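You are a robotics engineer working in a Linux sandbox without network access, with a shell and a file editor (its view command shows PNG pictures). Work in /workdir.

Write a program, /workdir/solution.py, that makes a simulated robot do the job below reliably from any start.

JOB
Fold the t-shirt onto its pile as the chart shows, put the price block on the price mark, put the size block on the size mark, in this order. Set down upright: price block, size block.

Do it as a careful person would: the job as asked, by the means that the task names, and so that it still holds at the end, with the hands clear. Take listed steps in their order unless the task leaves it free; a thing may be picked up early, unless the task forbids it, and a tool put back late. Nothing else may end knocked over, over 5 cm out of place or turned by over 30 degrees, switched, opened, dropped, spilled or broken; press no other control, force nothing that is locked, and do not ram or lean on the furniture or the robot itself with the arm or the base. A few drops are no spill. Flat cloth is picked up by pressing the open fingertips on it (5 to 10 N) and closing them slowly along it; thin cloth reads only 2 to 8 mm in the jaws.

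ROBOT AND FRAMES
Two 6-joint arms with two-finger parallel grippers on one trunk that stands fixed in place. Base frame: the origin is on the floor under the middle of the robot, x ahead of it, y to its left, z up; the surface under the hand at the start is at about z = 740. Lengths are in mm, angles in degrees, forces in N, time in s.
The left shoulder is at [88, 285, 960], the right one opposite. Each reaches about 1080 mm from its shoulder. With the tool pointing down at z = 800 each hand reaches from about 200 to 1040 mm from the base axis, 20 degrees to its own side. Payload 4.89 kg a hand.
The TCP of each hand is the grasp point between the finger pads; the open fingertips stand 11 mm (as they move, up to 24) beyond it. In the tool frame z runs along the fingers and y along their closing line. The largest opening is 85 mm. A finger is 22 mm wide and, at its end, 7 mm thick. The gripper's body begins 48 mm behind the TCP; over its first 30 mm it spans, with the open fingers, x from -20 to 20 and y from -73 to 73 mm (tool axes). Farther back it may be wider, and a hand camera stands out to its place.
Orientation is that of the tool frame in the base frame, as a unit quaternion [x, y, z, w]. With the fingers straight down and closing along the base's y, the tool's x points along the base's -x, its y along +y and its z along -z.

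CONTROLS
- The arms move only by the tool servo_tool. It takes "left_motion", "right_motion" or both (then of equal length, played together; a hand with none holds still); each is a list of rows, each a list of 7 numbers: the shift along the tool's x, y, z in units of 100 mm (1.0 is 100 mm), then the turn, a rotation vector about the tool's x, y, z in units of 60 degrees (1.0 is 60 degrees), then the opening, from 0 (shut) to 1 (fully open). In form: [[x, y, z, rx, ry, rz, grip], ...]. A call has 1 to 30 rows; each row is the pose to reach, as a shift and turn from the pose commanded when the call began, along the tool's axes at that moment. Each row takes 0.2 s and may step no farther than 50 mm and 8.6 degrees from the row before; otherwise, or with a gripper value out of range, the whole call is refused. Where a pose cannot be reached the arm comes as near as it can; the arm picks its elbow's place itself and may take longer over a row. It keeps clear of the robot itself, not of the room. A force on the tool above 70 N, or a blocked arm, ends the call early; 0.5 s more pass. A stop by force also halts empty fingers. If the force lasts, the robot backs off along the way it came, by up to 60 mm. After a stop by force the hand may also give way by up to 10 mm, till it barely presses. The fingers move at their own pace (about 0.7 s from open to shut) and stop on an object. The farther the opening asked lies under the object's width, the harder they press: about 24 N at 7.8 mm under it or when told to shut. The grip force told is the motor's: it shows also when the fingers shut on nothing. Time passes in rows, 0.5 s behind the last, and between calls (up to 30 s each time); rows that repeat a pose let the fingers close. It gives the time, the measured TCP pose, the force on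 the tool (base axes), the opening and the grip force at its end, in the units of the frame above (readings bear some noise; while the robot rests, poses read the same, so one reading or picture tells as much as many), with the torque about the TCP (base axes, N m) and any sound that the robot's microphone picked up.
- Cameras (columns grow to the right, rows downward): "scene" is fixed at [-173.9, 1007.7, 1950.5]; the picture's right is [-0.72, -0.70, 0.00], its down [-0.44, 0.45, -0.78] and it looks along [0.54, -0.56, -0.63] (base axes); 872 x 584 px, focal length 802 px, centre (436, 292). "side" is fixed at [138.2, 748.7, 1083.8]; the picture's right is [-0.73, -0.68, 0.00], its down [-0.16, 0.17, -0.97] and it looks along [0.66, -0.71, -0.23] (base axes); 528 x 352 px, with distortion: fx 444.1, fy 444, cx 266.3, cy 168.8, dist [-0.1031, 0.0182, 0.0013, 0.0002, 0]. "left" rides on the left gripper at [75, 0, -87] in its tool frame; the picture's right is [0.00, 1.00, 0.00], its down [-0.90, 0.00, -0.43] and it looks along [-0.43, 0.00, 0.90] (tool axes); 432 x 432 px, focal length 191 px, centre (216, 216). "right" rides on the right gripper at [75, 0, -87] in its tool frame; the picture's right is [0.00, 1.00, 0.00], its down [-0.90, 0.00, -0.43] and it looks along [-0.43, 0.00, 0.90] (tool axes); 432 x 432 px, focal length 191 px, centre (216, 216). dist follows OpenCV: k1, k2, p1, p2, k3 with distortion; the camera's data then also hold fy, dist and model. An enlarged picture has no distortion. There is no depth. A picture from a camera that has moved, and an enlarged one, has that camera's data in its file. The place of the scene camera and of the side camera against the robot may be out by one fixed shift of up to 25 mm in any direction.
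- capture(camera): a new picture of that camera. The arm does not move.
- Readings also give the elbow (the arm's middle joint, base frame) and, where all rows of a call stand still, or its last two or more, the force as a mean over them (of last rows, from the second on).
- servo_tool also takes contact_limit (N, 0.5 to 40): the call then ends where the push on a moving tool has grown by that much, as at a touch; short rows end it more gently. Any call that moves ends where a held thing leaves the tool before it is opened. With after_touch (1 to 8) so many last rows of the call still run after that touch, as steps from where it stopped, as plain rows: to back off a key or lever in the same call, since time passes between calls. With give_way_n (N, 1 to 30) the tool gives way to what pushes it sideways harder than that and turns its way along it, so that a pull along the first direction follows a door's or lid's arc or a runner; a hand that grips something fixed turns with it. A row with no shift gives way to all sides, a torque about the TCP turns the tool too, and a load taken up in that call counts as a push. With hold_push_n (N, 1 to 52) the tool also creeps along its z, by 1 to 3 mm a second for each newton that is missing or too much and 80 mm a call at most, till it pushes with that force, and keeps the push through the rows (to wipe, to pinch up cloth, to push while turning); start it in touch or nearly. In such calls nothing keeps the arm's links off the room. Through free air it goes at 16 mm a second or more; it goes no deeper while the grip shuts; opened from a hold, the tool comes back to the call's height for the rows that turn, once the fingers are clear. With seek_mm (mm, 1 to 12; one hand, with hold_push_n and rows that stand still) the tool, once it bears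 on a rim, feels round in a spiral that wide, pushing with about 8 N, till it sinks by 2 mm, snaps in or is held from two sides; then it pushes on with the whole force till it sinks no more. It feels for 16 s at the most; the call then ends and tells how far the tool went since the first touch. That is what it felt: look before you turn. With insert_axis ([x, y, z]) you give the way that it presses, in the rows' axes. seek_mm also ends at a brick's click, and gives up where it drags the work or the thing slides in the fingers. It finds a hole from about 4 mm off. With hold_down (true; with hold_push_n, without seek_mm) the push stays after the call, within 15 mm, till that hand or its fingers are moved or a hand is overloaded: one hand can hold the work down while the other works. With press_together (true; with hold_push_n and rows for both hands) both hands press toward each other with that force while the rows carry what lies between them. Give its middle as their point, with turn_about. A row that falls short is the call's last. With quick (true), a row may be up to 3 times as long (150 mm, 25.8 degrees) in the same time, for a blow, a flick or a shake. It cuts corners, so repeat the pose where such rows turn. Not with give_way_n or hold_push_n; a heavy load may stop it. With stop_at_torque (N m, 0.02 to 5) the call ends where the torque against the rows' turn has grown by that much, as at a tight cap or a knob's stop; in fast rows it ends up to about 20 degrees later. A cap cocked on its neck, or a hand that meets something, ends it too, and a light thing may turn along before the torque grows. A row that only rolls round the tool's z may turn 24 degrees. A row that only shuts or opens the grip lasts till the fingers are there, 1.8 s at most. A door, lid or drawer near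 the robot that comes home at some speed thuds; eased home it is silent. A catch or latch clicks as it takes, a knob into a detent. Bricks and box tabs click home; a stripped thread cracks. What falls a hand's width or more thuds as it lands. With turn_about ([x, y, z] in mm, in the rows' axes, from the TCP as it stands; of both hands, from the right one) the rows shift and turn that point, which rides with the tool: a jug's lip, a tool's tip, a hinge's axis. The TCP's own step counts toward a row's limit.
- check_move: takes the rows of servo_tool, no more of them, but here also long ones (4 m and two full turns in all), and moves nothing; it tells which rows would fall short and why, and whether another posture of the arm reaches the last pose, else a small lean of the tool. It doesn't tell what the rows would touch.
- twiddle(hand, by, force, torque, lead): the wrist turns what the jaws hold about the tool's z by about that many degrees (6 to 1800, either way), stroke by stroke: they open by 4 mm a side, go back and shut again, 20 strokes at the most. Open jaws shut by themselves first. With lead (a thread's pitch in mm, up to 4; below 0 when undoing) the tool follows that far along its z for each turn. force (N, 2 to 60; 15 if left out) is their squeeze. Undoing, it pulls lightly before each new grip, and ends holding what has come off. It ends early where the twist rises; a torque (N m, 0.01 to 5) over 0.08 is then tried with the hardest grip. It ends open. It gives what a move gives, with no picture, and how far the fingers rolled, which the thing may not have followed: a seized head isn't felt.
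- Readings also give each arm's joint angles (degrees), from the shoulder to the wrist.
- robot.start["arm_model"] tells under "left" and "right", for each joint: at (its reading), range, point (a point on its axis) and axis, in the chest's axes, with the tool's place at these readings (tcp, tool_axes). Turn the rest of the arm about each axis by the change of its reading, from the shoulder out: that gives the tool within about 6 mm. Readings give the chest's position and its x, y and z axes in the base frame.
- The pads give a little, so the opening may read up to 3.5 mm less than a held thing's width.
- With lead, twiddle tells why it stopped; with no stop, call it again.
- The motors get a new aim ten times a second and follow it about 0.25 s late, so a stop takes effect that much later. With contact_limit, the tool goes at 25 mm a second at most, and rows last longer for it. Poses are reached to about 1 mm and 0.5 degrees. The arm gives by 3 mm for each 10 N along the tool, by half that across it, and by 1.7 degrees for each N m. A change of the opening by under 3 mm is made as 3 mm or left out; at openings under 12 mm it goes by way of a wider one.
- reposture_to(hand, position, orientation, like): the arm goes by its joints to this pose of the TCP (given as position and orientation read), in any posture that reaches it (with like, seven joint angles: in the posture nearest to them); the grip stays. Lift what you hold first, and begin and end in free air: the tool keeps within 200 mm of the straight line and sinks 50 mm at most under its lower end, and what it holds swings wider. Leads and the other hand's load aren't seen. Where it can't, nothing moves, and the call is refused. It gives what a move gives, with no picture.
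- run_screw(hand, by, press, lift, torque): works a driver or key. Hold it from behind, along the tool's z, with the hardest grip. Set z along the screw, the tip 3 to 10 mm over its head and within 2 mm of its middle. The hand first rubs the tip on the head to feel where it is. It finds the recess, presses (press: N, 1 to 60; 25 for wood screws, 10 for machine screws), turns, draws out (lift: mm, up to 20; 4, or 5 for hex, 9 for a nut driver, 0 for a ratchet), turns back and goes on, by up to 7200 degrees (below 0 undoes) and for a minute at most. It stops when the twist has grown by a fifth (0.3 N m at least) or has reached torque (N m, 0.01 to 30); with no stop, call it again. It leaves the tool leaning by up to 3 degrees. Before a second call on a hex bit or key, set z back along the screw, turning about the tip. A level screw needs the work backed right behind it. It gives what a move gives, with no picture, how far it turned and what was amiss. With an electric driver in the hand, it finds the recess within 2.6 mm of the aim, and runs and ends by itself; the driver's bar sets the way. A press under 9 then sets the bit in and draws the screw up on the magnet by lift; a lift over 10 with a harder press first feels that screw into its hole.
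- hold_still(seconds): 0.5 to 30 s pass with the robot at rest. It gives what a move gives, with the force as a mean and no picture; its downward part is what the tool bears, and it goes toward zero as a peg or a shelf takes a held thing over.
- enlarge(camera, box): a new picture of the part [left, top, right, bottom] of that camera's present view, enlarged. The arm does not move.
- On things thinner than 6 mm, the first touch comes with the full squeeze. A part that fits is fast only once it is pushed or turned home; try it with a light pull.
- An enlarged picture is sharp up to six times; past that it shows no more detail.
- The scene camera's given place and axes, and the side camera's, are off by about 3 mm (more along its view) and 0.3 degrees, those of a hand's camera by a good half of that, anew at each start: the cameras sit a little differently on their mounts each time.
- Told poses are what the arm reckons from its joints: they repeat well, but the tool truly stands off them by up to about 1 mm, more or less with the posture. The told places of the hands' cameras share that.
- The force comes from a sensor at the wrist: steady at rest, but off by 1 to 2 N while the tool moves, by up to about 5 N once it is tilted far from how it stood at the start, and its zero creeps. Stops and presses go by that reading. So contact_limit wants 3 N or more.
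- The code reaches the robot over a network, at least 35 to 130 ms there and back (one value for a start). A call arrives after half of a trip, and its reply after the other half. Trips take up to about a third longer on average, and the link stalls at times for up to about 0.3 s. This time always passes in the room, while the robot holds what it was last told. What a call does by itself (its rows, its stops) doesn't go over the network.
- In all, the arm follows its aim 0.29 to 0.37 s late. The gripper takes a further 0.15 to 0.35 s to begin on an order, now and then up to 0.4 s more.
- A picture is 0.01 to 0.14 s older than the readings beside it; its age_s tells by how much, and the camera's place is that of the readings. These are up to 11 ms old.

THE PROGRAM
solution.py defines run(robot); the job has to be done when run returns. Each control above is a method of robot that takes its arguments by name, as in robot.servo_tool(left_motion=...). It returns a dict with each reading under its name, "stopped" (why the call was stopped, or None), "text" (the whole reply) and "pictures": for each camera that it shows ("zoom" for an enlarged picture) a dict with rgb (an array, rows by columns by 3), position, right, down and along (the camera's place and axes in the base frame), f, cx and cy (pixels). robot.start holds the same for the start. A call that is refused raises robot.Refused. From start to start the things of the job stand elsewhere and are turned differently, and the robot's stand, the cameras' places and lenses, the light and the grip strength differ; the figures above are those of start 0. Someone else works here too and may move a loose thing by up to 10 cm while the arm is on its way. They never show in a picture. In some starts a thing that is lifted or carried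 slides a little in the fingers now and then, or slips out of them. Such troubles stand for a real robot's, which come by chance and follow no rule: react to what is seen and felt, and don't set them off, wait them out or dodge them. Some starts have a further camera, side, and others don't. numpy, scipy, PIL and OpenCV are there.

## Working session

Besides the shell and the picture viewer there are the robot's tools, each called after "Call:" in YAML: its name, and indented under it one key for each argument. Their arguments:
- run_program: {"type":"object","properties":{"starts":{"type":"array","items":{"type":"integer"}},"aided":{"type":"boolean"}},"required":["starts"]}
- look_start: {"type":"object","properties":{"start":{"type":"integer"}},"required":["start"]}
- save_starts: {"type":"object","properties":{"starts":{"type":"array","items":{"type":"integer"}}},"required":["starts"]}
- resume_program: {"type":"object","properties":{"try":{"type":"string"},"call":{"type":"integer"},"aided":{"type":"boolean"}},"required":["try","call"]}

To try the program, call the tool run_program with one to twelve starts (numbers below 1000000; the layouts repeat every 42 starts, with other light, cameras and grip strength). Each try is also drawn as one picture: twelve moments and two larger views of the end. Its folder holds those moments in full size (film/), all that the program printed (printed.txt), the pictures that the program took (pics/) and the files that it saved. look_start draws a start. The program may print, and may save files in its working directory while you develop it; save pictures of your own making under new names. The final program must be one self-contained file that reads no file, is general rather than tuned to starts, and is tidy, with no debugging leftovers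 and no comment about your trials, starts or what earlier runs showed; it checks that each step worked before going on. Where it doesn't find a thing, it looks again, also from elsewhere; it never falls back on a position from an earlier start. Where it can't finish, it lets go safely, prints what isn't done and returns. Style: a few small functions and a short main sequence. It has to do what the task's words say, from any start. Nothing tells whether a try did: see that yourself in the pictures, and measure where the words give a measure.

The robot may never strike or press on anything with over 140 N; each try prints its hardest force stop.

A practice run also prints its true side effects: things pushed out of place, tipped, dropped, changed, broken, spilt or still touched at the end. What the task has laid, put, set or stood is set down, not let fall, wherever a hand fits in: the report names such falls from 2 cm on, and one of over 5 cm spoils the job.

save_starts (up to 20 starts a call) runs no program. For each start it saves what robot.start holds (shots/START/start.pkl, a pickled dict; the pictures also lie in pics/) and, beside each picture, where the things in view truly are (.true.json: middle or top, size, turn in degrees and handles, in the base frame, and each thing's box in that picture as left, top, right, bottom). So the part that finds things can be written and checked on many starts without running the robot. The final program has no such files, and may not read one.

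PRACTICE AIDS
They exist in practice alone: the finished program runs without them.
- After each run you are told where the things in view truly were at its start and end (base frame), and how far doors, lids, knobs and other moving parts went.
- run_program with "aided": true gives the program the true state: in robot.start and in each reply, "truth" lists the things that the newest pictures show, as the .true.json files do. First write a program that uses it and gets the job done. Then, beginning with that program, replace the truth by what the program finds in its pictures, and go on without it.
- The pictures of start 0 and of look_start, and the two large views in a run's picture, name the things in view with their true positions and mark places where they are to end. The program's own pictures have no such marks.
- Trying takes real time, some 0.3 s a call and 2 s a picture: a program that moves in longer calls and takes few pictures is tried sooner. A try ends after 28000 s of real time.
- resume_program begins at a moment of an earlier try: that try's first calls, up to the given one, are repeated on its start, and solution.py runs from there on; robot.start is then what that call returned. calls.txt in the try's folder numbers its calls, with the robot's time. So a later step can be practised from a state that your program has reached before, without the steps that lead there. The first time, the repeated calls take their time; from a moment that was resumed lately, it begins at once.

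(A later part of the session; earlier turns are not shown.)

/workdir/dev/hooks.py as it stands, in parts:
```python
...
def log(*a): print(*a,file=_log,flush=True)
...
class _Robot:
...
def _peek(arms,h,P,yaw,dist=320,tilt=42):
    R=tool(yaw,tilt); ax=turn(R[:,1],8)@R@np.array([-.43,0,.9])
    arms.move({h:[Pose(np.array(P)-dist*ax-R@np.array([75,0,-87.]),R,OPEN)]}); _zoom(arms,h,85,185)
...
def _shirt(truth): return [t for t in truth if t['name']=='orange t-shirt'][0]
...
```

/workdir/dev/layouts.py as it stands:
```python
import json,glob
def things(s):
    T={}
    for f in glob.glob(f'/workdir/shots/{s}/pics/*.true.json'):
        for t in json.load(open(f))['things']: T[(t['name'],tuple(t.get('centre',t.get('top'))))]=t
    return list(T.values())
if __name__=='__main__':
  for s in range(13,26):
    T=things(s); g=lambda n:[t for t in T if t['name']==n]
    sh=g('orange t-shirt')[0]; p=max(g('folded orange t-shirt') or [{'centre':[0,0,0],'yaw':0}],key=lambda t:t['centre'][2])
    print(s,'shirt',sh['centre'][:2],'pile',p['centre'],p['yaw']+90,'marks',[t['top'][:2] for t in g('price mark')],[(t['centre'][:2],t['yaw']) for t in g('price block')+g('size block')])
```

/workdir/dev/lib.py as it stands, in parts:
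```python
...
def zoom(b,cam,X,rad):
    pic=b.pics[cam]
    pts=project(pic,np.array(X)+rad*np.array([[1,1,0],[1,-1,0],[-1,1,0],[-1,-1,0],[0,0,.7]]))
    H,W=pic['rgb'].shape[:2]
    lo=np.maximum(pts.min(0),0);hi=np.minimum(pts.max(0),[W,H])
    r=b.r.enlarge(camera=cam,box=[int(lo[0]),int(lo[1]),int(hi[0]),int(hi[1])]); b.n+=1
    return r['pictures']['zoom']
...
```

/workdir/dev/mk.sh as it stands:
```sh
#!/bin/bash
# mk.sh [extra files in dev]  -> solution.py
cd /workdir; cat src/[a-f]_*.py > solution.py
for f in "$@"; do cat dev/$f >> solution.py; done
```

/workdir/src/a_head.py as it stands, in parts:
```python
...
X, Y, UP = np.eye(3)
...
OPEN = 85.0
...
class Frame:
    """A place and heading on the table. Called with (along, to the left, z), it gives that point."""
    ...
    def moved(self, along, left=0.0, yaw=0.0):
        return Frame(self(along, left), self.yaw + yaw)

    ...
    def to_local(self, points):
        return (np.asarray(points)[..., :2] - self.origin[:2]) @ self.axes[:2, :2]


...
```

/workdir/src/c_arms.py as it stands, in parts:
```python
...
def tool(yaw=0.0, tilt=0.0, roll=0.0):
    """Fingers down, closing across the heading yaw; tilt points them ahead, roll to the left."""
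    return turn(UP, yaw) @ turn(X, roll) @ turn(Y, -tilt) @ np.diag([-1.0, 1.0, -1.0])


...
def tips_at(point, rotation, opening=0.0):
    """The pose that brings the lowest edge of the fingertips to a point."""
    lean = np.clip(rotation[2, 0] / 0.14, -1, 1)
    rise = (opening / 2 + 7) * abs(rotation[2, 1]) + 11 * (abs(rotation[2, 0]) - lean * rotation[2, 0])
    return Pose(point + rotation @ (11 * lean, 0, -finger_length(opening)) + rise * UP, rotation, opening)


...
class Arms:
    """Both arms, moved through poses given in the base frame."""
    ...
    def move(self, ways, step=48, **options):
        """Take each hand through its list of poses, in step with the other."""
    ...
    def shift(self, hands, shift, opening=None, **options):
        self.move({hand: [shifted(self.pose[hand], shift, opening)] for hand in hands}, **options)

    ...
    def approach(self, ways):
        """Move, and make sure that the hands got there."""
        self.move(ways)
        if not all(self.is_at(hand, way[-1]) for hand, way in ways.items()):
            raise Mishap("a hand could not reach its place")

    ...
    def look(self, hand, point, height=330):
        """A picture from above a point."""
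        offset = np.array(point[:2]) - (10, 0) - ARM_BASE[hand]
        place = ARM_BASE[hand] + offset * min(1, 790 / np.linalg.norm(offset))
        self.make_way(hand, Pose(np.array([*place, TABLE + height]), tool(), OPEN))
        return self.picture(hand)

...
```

View /workdir/dev/t.png

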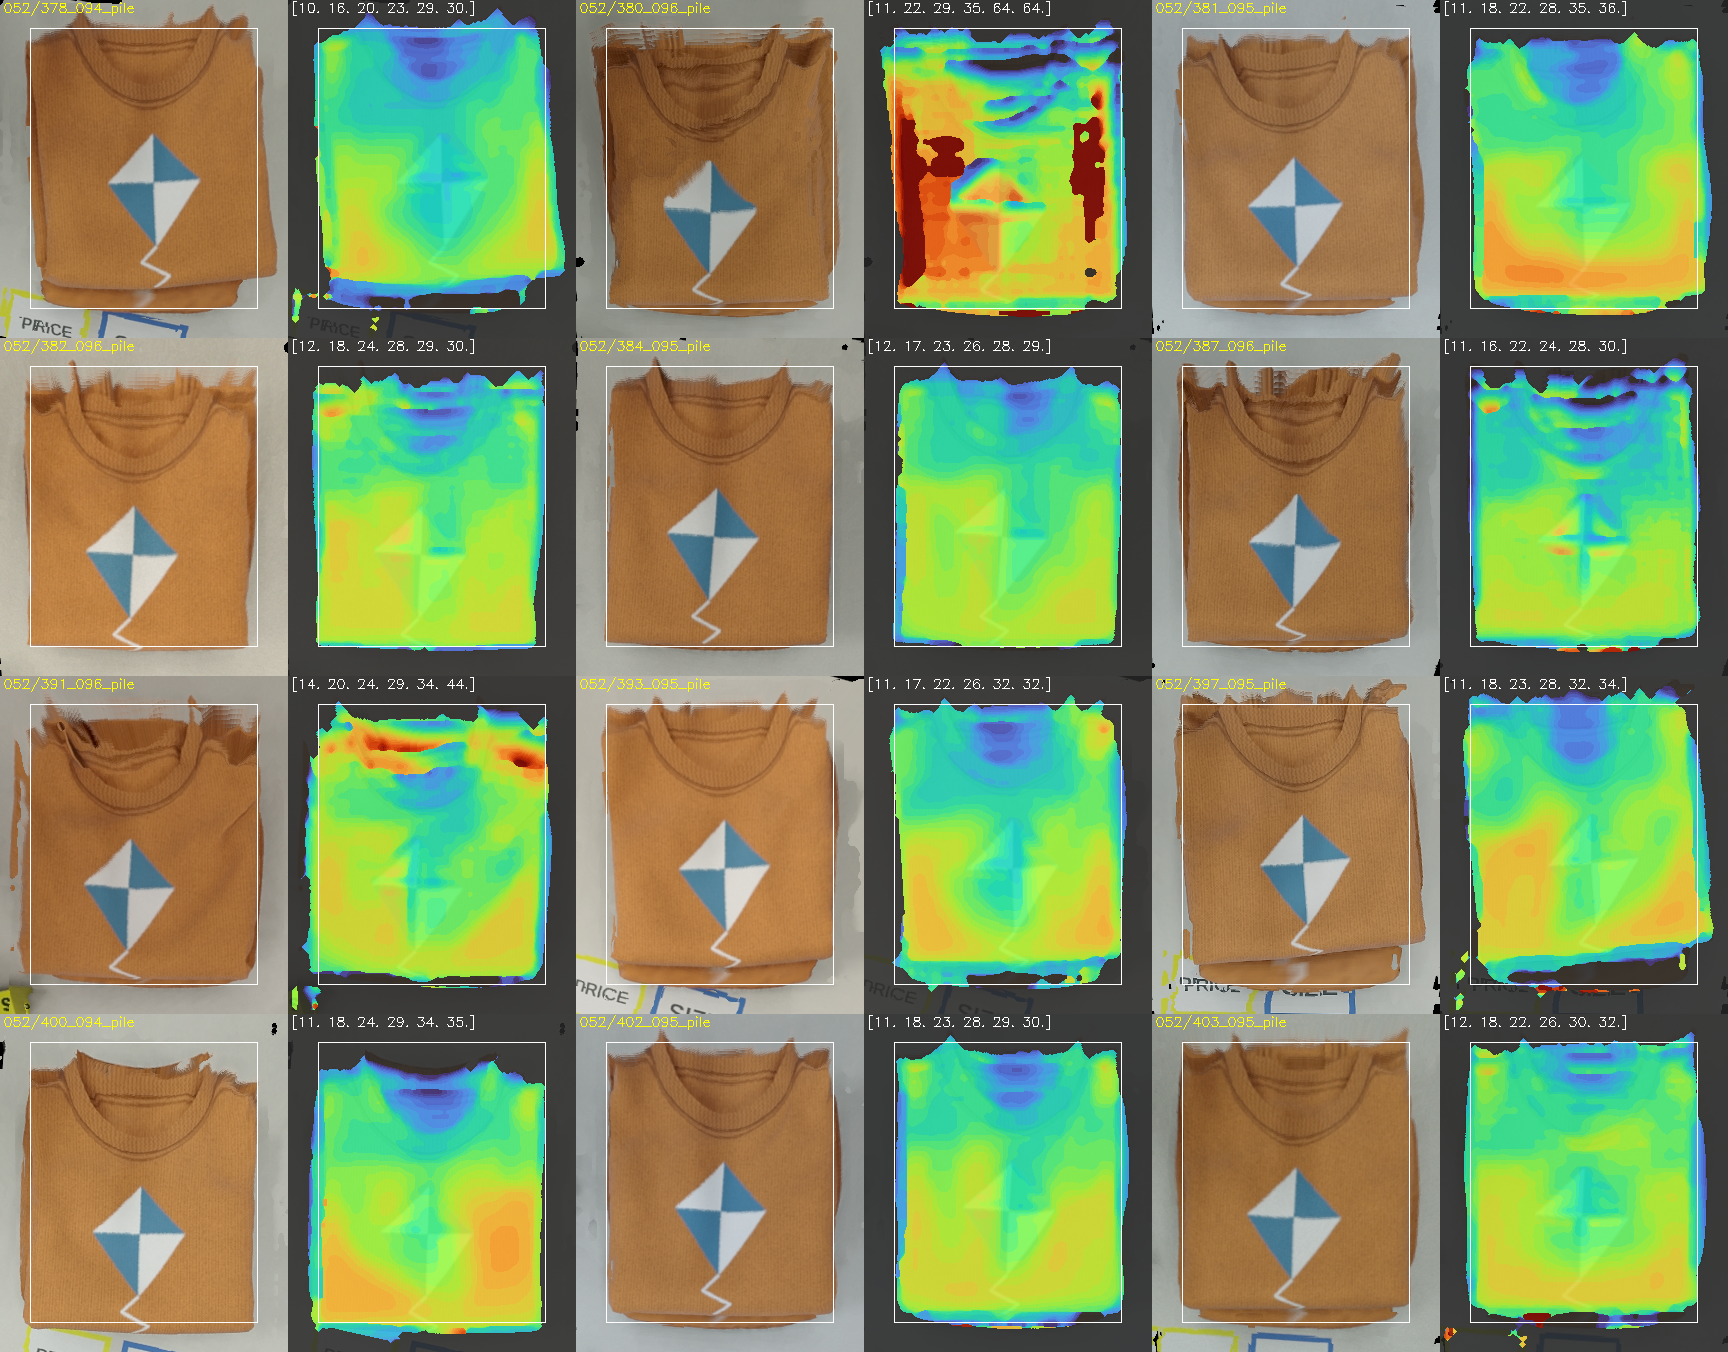

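```bash
cd /workdir/dev; python3 an1.py '../runs/052*'; grep -v "truth\|piles" ../runs/052_start391/log.txt | sed -n '/approach<scoop_up/,/pile fold end/p' | cut -c1-200; cat > along.py <<'EOF'
import re,glob,sys
from an1 import *
from layouts import things
rows=[]
for pat in sys.argv[1:]:
  for d in sorted(glob.glob(pat)):
    n=int(d.split('start')[1])%42; P=[t for t in things(n) if t['name']=='folded orange t-shirt']
    p=max(P,key=lambda t:t['centre'][2]) if P else None
    if not p or p['centre'][2]<790: continue
    T=Frame(p['centre'],p['yaw']+90); L=open(d+'/log.txt').read().split('\n'); last=None; par=None
    for l in L:
        if l.startswith('   truth'):
            m=re.match(r'   truth ([\d.]+) (\[\[.*\]\]) (\[.*\])',l); last=(float(m[1]),np.array(eval(m[2])),np.array(eval(m[3])))
        m=re.search(r'find_band \(F\(([-\d]+),([-\d]+),([-\d.]+)\) ([\d.]+) ([\d.]+)',l)
        if m: f=Frame([float(m[1]),float(m[2])],float(m[3])); par=(f.to_local(last[2])[0],f.to_local(last[1][:2])[:,0].mean(),f.origin[0],f.yaw)
        m=re.search(r'table_edge (\d+)',l)
        if m: e=int(m[1])
        m=re.search(r'pile fold end F\(([-\d]+),([-\d]+),([-\d.]+)\)',l)
        if m:
            E=Frame([float(m[1]),float(m[2])],float(m[3])).moved(112); pe=T.to_local(E.origin)
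            sh=(E.to_local(last[2])[0]+112-par[0]+E.to_local(last[1][:2])[:,0].mean()+112-par[1])/2
            rows.append([int(d.split('start')[1]),n,T.origin[0],T.origin[1],T.yaw,pe[0],pe[1],sh,sh+pe[0],par[2]-e,par[3]+180]); break
r=np.array(rows); r=r[np.argsort(r[:,2])]; np.set_printoptions(precision=0,suppress=True,linewidth=150)
print('start layout x y yaw | est err along,left | shift vs est | vs true | hang | parcel yaw'); print(r); np.set_printoptions(precision=2); print(r.mean(0),r.std(0)); print(np.corrcoef(r[:,2:].T)[5])
EOF
python3 along.py '../runs/048*' '../runs/049*' '../runs/050*' '../runs/052*'
```

```text
052 378 before: sides -4.4 3.7 fold 0.3 | after: fit [8. 2.] 0.9 share 0.90 edges [ 3.   6.6 -0.6] kite [-17.  -8.] 0.5
052 380 before: sides -1.1 -0.7 fold -0.4 | after: fit [-7.  4.] -0.7 share 0.95 edges [4.3 0.4 1. ] kite [-36.   7.] 9.4
052 381 before: sides -2.1 1.4 fold 1.4 | after: fit [1. 0.] -0.5 share 0.87 edges [ 0.6  3.6 -0.4] kite [-34.  -0.] 4.3
052 382 before: sides 1.0 -1.1 fold -0.8 | after: fit [-3.  5.] -0.2 share 0.99 edges [ 1.4 -2.2 -0.6] kite [-41.  10.] 6.8
052 384 before: sides -0.5 0.7 fold -0.3 | after: fit [-1.  0.] -1.6 share 0.98 edges [-1.3 -0.6 -0.5] kite [-28.   6.] 0.9
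052 387 before: sides -0.7 0.4 fold 0.1 | after: fit [-5.  2.] 1.2 share 0.99 edges [1.  2.3 1.5] kite [-34.   0.] 4.4
052 391 before: sides 2.1 0.4 fold 2.7 | after: fit [-4.  5.] -3.9 share 0.86 edges [-1.7 -2.2 -1.8] kite [-39.  12.] 4.5
052 393 before: sides 0.7 -1.1 fold 1.9 | after: fit [ 5. -0.] 2.6 share 1.00 edges [2.6 2.4 0.8] kite [-24.  -4.] -3.8
052 397 before: sides -0.2 1.4 fold 2.7 | after: fit [8. 2.] 3.0 share 0.90 edges [ 4.2  2.  -0.4] kite [-19.  -7.] -2.9
052 400 before: sides -1.1 0.0 fold -2.0 | after: fit [-10.   6.] -3.5 share 0.94 edges [-1.7 -0.  -1.6] kite [-44.   2.] -3.4
052 402 before: sides -1.7 -0.1 fold 0.2 | after: fit [-0. -2.] -0.3 share 1.00 edges [ 0.1  0.  -0.1] kite [-28.  -1.] -0.5
052 403 before: sides -0.6 2.0 fold 0.7 | after: fit [ 1. -1.] 1.7 share 0.92 edges [0.5 0.4 0.2] kite [-32.   1.] -0.0
[77] approach<scoop_up t=146 | l [ 587 -119  744] e[-0.3  0.2  0.6] F[-3.   0.8 -1.2] w85.1 f0.0 | r [ 589 -266  743] e[-0.4  1.  -0. ] F[-0.3  0.3 -0.4] w84.7 f0.1 
[78] scoop_up<turn_onto_pile t=149 | l [ 587 -119  792] e[-0.4  0.5  0.6] F[-2.3  0.6 -1.4] w85.1 f0.0 | r [ 589 -266  791] e[-0.4  0.9 -0.7] F[ 0.  0. -1.] w84.7 f0.1 
[79] scoop_up<turn_onto_pile t=152 | l [ 556 -114  760] e[-0.5  0.5  0.8] F[-2.2  0.7 -0.2] w5.1 f29.1 | r [ 558 -268  760] e[ 0.1  1.1 -0.2] F[ 0.4 -0.1  2. ] w6.1 f28.9 
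[80] carry<lay_on_pile t=155 | l [ 686 -111  962] e[-0.3  0.5  0.7] F[-2.1  0.7 -1.4] w5.1 f28.5 | r [ 686 -266  962] e[-1.   0.9 -0.2] F[-0.4  0.5 -0.7] w6.1 f28.3 
[81] carry<lay_on_pile t=160 | l [ 746  207 1028] e[0.6 0.1 0.4] F[-1.3  0.7 -1.5] w5.1 f28.5 | r [ 685   65 1028] e[-0.9  0.9 -1.1] F[ 0.2  0.3 -1.1] w5.5 f27.8 
[82] carry<lay_on_pile t=165 | l [906 142 846] e[ 0.4 -1.   1.4] F[-0.8  0.9 -0.6] w5.1 f28.2 | r [846  -1 847] e[-0.5 -1.   0.3] F[-0.5  0.   1. ] w5.5 f28.0 
[83] lay_on_pile<turn_onto_pile t=168 | l [939 124 957] e[ 0.4  0.9 -0.3] F[-1.2  0.8 -1.3] w85.1 f0.0 | r [883 -14 958] e[-0.3 -1.  -0.2] F[ 0.1 -0.2 -0.1] w85.1 f0.1 
[84] make_way<look t=173 | r [ 597 -519 1002] e[-2.6  0.8  1.6] F[ 0.2 -0.3  0.4] w85.1 f0.1 
[85] make_way<look t=177 | l [ 785  105 1100] e[0.5 0.9 0.4] F[ 0.3 -0.1  0.1] w85.1 f0.0 
[86] capture left
  pile fold end F(753,117,-21.8)
start layout x y yaw | est err along,left | shift vs est | vs true | hang | parcel yaw
[[346.  10. 761. 161.  -3.  -1.   0.  10.   9. 182.  -1.]
 [357.  21. 763. 127. -14.  -2.  -0.  12.  10. 180.  -1.]
 [353.  17. 766. 144.  22.   2.  -1.   5.   7. 178.  -1.]
 [270.  18. 768.  84.   1.   1.   2.   9.  10. 175.  -1.]
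 [354.  18. 768.  84.   1.   1.  -1.  15.  16. 177.   0.]
 [350.  14. 773. 166.  -6.   1.  -0.   6.   7. 170.  -0.]
 [294.   0. 790. 176.  11.  -1.   1.  20.  19. 183.   1.]
 [252.   0. 790. 176.  11.  -2.  -0.  16.  14. 178.  -0.]
 [378.   0. 790. 176.  11.   1.   0.  18.  19. 181.  -0.]
 [348.  12. 795. 112.   6.  -1.   1.  11.  10. 168.   0.]
 [264.  12. 795. 112.   6.   3.   0.   7.  10. 175.  -0.]
 [319.  25. 796.   1.   3.   5.   2.   7.  12. 174.  -0.]
 [277.  25. 796.   1.   3.   8.   4.  14.  22. 175.   1.]
 [361.  25. 796.   1.   3.   3.  -1.   6.   8. 183.   0.]
 [403.  25. 796.   1.   3.   5.   1.  11.  16. 173.   1.]
 [260.   8. 801. 129.  26.  -1.  -0.  10.  10. 169.  -1.]
 [302.   8. 801. 129.  26.   0.  -4.  12.  13. 188.  -1.]
 [344.   8. 801. 129.  26.   1.   1.   4.   5. 175.   0.]
 [274.  22. 802. 150.  12.   2.  -0.   3.   5. 179.   0.]
 [400.  22. 802. 150.  12.  -3.  -1.   3.   0. 174.  -1.]
 [397.  19. 805. 109.   0.  -0.  -0.  25.  25. 176.   1.]
 [355.  19. 805. 109.   0.   1.   0.   8.   9. 167.   0.]
 [299.   5. 806. 144. -19.   1.   3.   2.   3. 174.  -1.]
 [297.   3. 827. 129.   4.   2.   4.   3.   5. 176.   0.]
 [381.   3. 827. 129.   4.   4.  -2.   8.  11. 171.  -0.]
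 [359.  23. 833. 136.  15.  -0.  -0.  10.  10. 177.  -0.]
 [393.  15. 837. 165.  15.  -1.   1.  20.  19. 175.  -0.]
 [267.  15. 837. 165.  15.   0.   2.   9.   9. 170.   1.]
 [295.   1. 847. 211.   4.  -1.   0.  12.  11. 173.  -0.]
 [402.  24. 852. 165.   5.   3.  -3.   5.   8. 183.  -1.]
 [276.  24. 852. 165.   5.   1.   2.  14.  14. 175.   0.]
 [301.   7. 854. 158.  -9.   1.   2.   3.   3. 182.  -1.]
 [300.   6. 860. 139.  10.   0.  -1.  20.  20. 170.  -1.]
 [384.   6. 860. 139.  10.  -1.  -0.   7.   6. 183.   0.]
 [380.   2. 878.  70.   1.  -3.   2.  15.  12. 174.  -1.]
 [254.   2. 878.  70.   1.   1.  -2.   9.  10. 175.  -0.]
 [296.   2. 878.  70.   1.   2.  -1.   3.   5. 177.  -0.]
 [338.   2. 878.  70.   1.   1.  -2.   1.   2. 178.   1.]
 [256.   4. 880. 131.   4.  -2.  -0.   6.   4. 176.   1.]
 [298.   4. 880. 131.   4.  -0.   2.   6.   6. 190.   0.]
 [382.   4. 880. 131.   4.  -3.   1.   7.   4. 174.  -0.]
 [261.   9. 892. 118.   7.   3.  -2.   3.   5. 174.   0.]
 [387.   9. 892. 118.   7.  -0.   0.   8.   7. 172.  -0.]]
[327.07  11.58 822.98 120.49   5.79   0.64   0.18   9.34   9.98 176.26  -0.18] [48.81  8.49 39.8  49.5   9.2   2.23  1.68  5.61  5.61  4.97  0.59]
[-0.22  0.11  0.14 -0.2   0.05  1.    0.92 -0.03  0.05]
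```

```bash
cd /workdir/dev; ls ../runs/052_start391/pics | grep zoom.png | tr '\n' ' '; python3 - <<'EOF'
import glob
from PIL import Image
Z=sorted(glob.glob('../runs/052_start391/pics/*zoom.png'))
ims=[Image.open(f).convert('RGB') for f in Z[3:7]]+[Image.open(sorted(glob.glob('../runs/052_start391/film/*'))[k]).convert('RGB') for k in(-1,-3)]
W=Image.new('RGB',(1800,1200))
for i,im in enumerate(ims): im.thumbnail((600,600)); W.paste(im.resize((600,int(600*im.height/im.width))),(600*(i%3),600*(i//3)))
W.save('t.png')
EOF
```

```text
032_zoom.png 055_zoom.png 066_zoom.png 085_zoom.png 093_zoom.png 112_zoom.png 116_zoom.png 118_zoom.png 121_zoom.png 
```

View /workdir/dev/t.png

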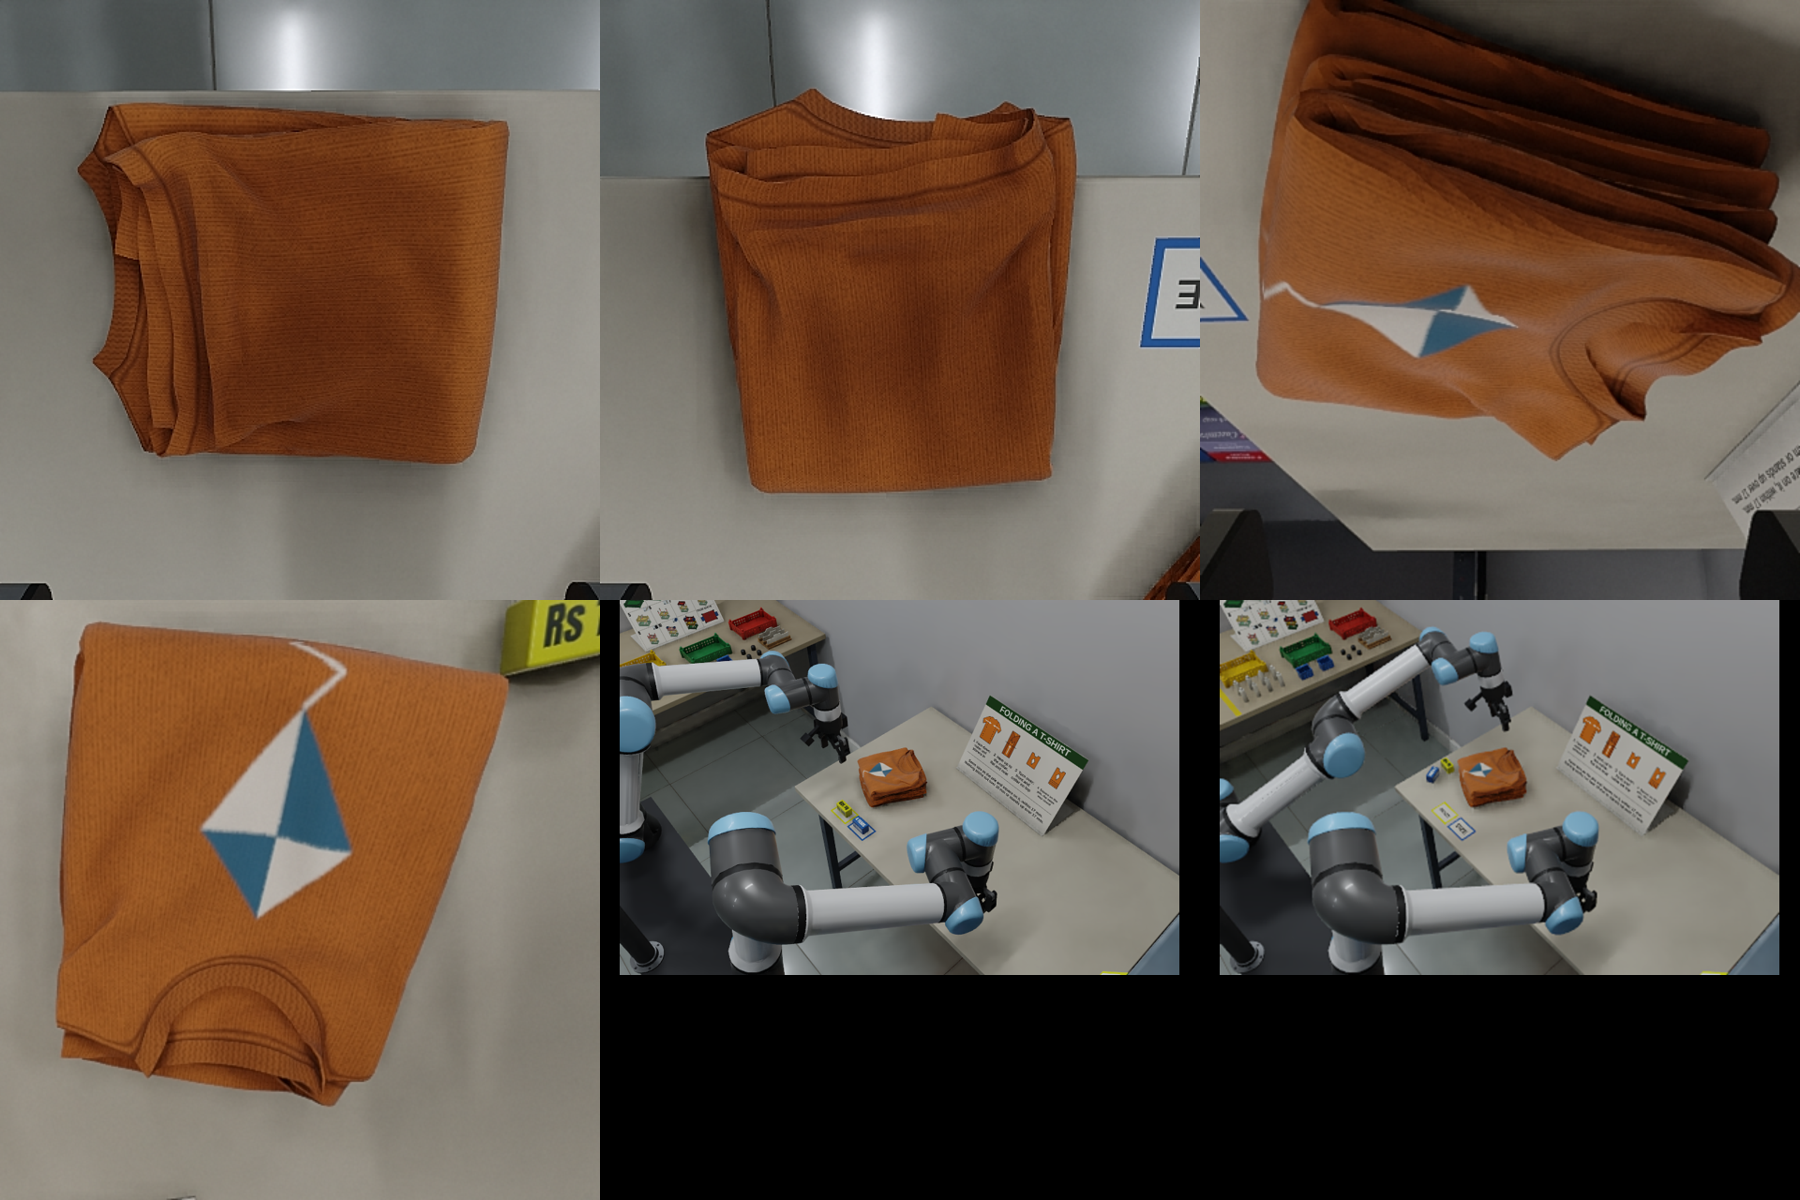

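```bash
cd /workdir/dev; cat > parcels.py <<'EOF'
import glob,sys,re,cv2,numpy as np
from PIL import Image
T=[]
for pat in sys.argv[1:]:
  for d in sorted(glob.glob(pat)):
    Z=sorted(glob.glob(d+'/pics/*zoom.png')); L=open(d+'/log.txt').read().split('\n'); k=0; hem=False; top=0
    for l in L:
        if l.startswith('   truth'): top=float(l.split()[1])-740
        if 'release<turn_hem_over' in l: hem=True
        if 'enlarge' in l:
            if hem: break
            k+=1
    im=np.array(Image.open(Z[k]).convert('RGB')); h=im.shape[0]; im=cv2.resize(im[int(.1*h):int(.85*h),int(.08*h):int(.58*h)],(220,330),interpolation=cv2.INTER_AREA)
    im=(im*(110/np.median(im[100:250,120:,1]))).clip(0,255).astype('u1')
    m=re.findall(r'   truth ([\d.]+)',open(d+'/log.txt').read())
    cv2.putText(im,'%s %d>%d'%(d[-3:],top,float(m[-1])-802),(4,16),0,.55,(0,0,255),2); T.append(im)
while len(T)%8: T.append(T[0]*0)
Image.fromarray(np.vstack([np.hstack(T[i:i+8]) for i in range(0,len(T),8)])).save('t.png')
EOF
python3 parcels.py '../runs/049*' '../runs/050*' '../runs/052*'
```

```text
(no output)
```

View /workdir/dev/t.png

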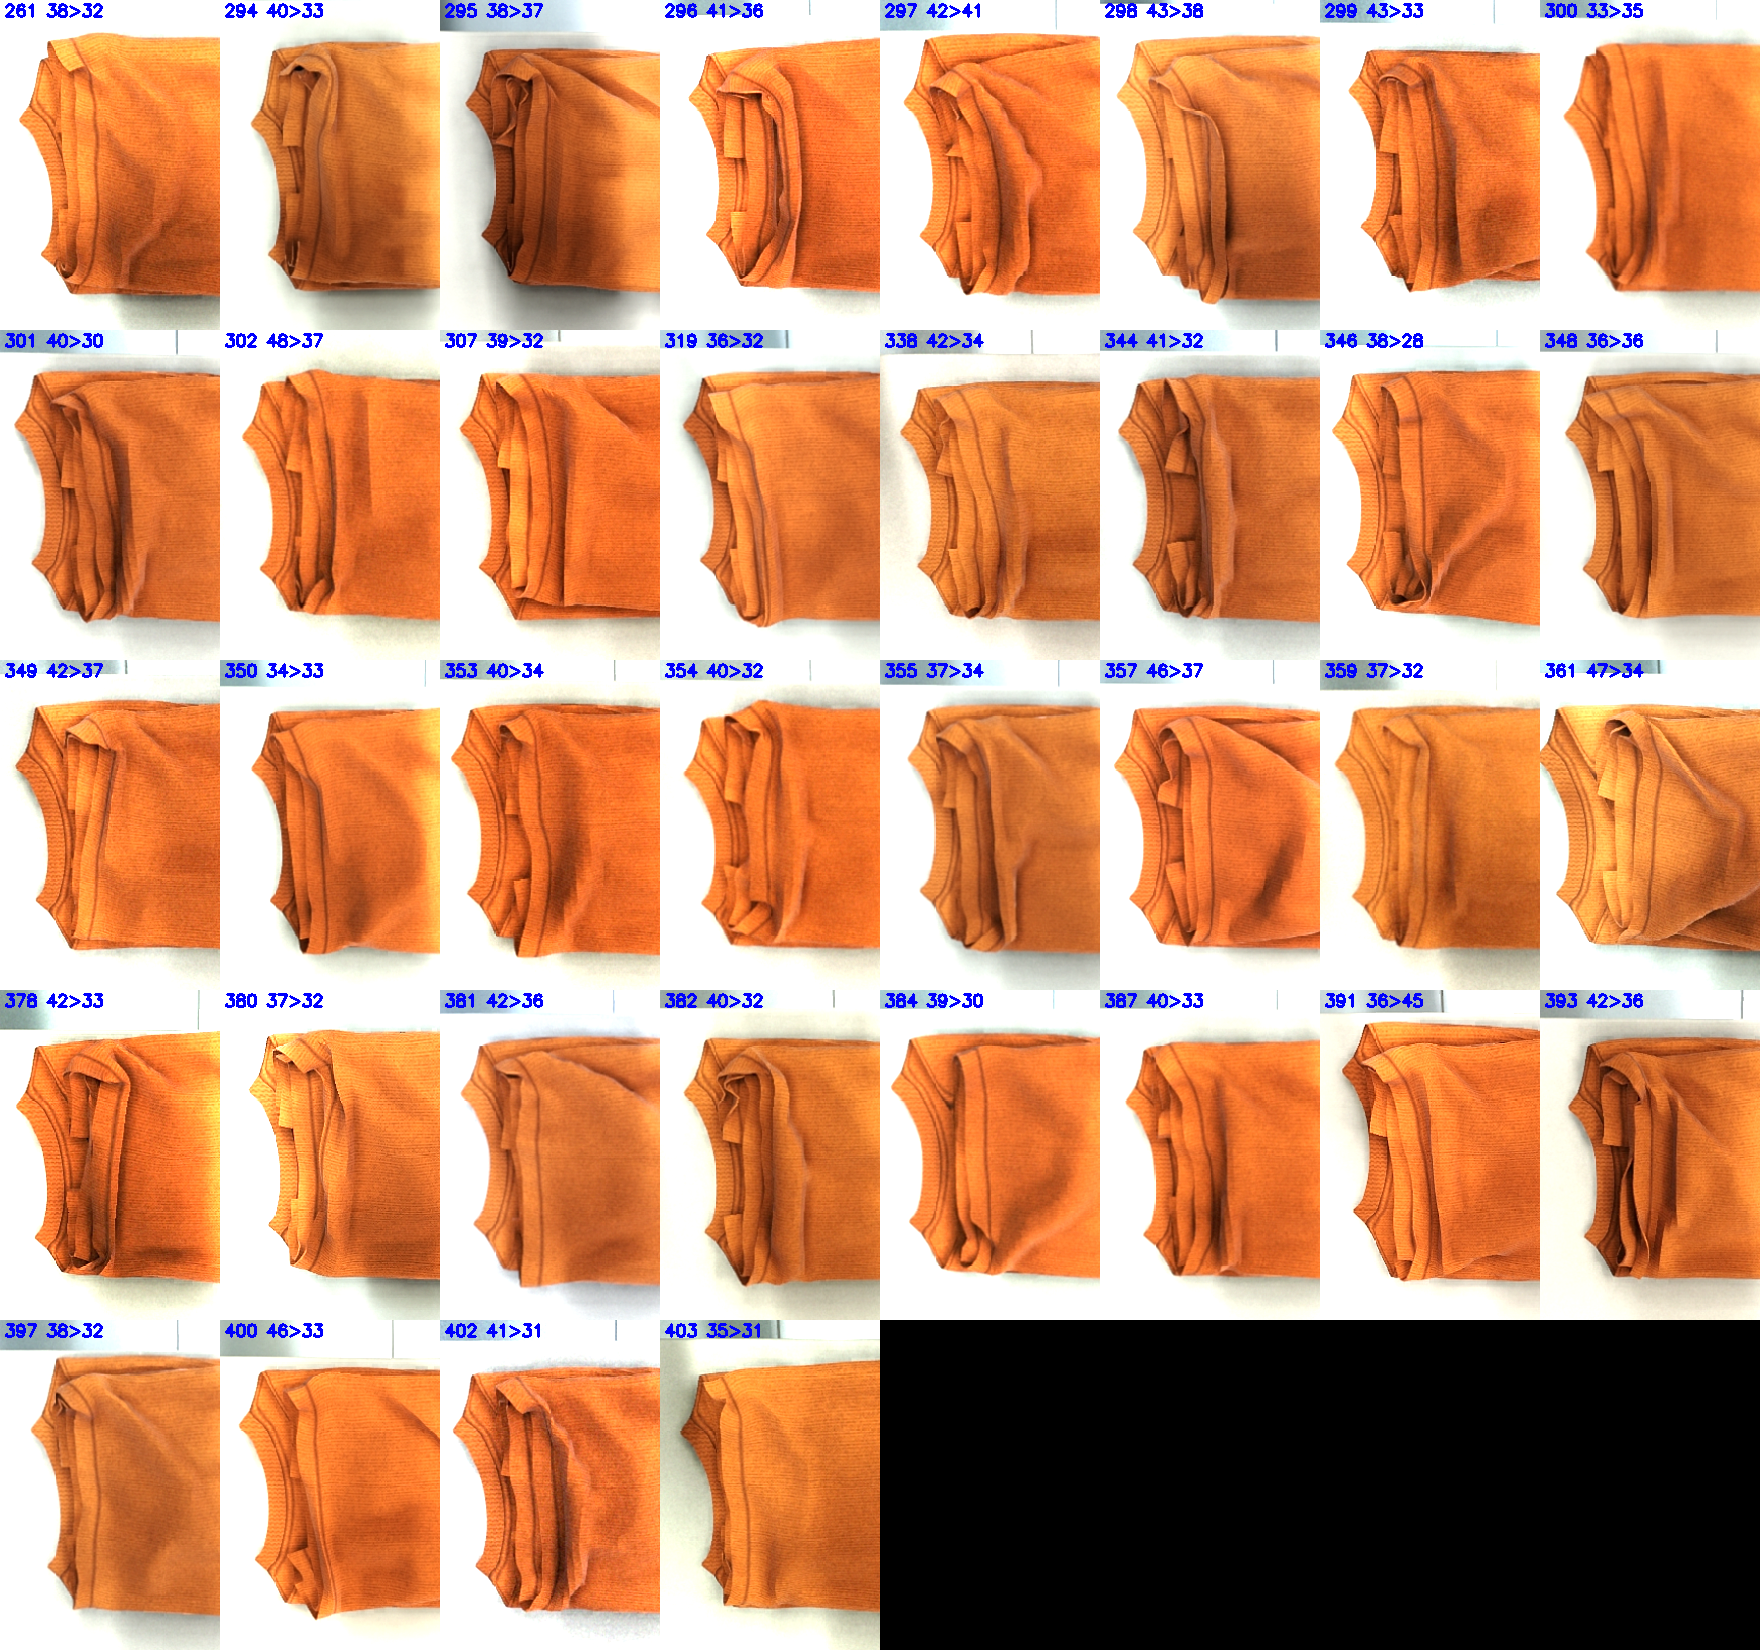

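```bash
cd /workdir/dev; cat > x18.py <<'EOF'
def _state(arms,pile,tag):
    arms.look('left',pile(60),360); t=_shirt(arms.robot.truth)
    c=np.array(t['own_corners'][:2]+[t['neck']]); log('STATE',tag,'top',t['top_z']-802,np.column_stack([pile.to_local(c),c[:,2]-802]).round().astype(int).tolist(),pile.to_local(t['centre']).round())
    _peek(arms,'left',pile(0,0,70),pile.yaw-70)
def run(robot):
    robot=_Robot(robot); arms=Arms(robot)
    p=arms.look('left',(850,80),360); P=max([t for t in robot.truth if t['name']=='folded orange t-shirt'],key=lambda t:t['centre'][2])
    pile=Frame(P['centre'],P['yaw']+90); _state(arms,pile,'before')
    for tag,spots in(('mid',[(70,0)]),('corners',[(72,35),(72,-35)]),('again',[(50,35),(50,-35)])):
        for a,l in spots:
            arms.approach({'left':[tips_at(pile(a,l,z),tool(pile.yaw,20),OPEN) for z in(150,110)]})
            arms.move({'left':[tips_at(pile(a,l,z),tool(pile.yaw,20),OPEN) for z in(60,)]},step=5,contact_limit=6)
            arms.shift(['left'],70*UP)
        _state(arms,pile,tag)
EOF
./mk.sh hooks.py x18.py
```

```text
(no output)
```

Call:
resume_program:
  try: "052_start391"
  call: 86
  aided: true

```text
start 391: the program ran to its end; ended at 229 s after 31 calls; force stops 0; side effects: none; picture: runs/053_start391/film.png
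truly, at the start (base frame, mm): orange t-shirt middle [846.0, -417.0, 742.0], its own corners (two of the hem, then the upper outer ends) [[606.0, -571.0, 742.0], [623.0, -238.0, 742.0], [974.0, -171.0, 743.0], [947.0, -675.0, 743.0]], the middle of its top edge [1048.0, -427.0, 742.0], 100% lying open; price block middle [787.0, 254.0, 757.0], turned 83.0 degrees; price mark top [647.0, 90.0, 740.0], turned -90.0 degrees; size block middle [718.0, 252.0, 757.0], turned -154.0 degrees; size mark top [647.0, -5.0, 740.0], turned -90.0 degrees; folded orange t-shirt middle [856.0, 72.0, 792.0], turned -113.0 degrees
truly, at the end (base frame, mm): orange t-shirt middle [849.0, 78.0, 814.0], its own corners (two of the hem, then the upper outer ends) [[953.0, 69.0, 822.0], [930.0, 2.0, 817.0], [876.0, 102.0, 817.0], [825.0, 40.0, 812.0]], the middle of its top edge [944.0, 48.0, 812.0], 28% lying open; price block middle [787.0, 254.0, 757.0], turned 83.0 degrees; price mark top [647.0, 90.0, 740.0], turned -90.0 degrees; size block middle [718.0, 252.0, 757.0], turned -154.0 degrees; size mark top [647.0, -5.0, 740.0], turned -90.0 degrees; folded orange t-shirt middle [856.0, 72.0, 792.0], turned -113.0 degrees; folded orange t-shirt middle [863.0, 68.0, 771.0], turned -111.0 degrees; folded orange t-shirt middle [859.0, 77.0, 750.0], turned -114.0 degrees
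```

```bash
cd /workdir/dev; grep "STATE\|stopped" ../runs/053_start391/log.txt | cut -c1-190; python3 - <<'EOF'
import glob
from PIL import Image
Z=sorted(glob.glob('../runs/053_start391/pics/*zoom.png'))[-4:]
W=Image.new('RGB',(1600,400))
for i,f in enumerate(Z): W.paste(Image.open(f).convert('RGB').rotate(180).resize((400,400)),(400*i,0))
W.save('t.png')
EOF
```

```text
STATE before top 45.0 [[73, 31, 32], [97, -37, 16], [84, 12, 29]] [-10.   2.]
[6] run t=186 | l [927  42 821] e[0.2 0.3 7.1] F[-1.5  0.   2.7] w85.1 f0.8 stopped in row 10 (left hand): the force on the tool changed by as much as was asked; the commanded pose now lies 
STATE mid top 40.0 [[87, 34, 21], [95, -34, 16], [88, 12, 14]] [-10.   2.]
[13] run t=199 | l [943  74 820] e[0.7 0.4 6.4] F[-1.4 -0.3  2.7] w85.1 f0.2 stopped in row 11 (left hand): the force on the tool changed by as much as was asked; the commanded pose now lies
[16] run t=204 | l [915   9 820] e[ 0.1 -0.4  6.4] F[-0.9  0.4  2.5] w85.1 f0.6 stopped in row 10 (left hand): the force on the tool changed by as much as was asked; the commanded pose now l
STATE corners top 32.0 [[90, 35, 20], [96, -34, 16], [89, 13, 9]] [-9.  3.]
[23] run t=217 | l [922  82 822] e[0.3 0.4 7.5] F[-0.8  0.3  2.7] w85.1 f0.4 stopped in row 10 (left hand): the force on the tool changed by as much as was asked; the commanded pose now lies
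[26] run t=222 | l [894  18 821] e[-0.2 -0.1  7.2] F[-1.3  0.6  2.6] w85.1 f0.2 stopped in row 10 (left hand): the force on the tool changed by as much as was asked; the commanded pose now l
STATE again top 32.0 [[90, 35, 20], [95, -36, 15], [90, 12, 10]] [-9.  3.]
```

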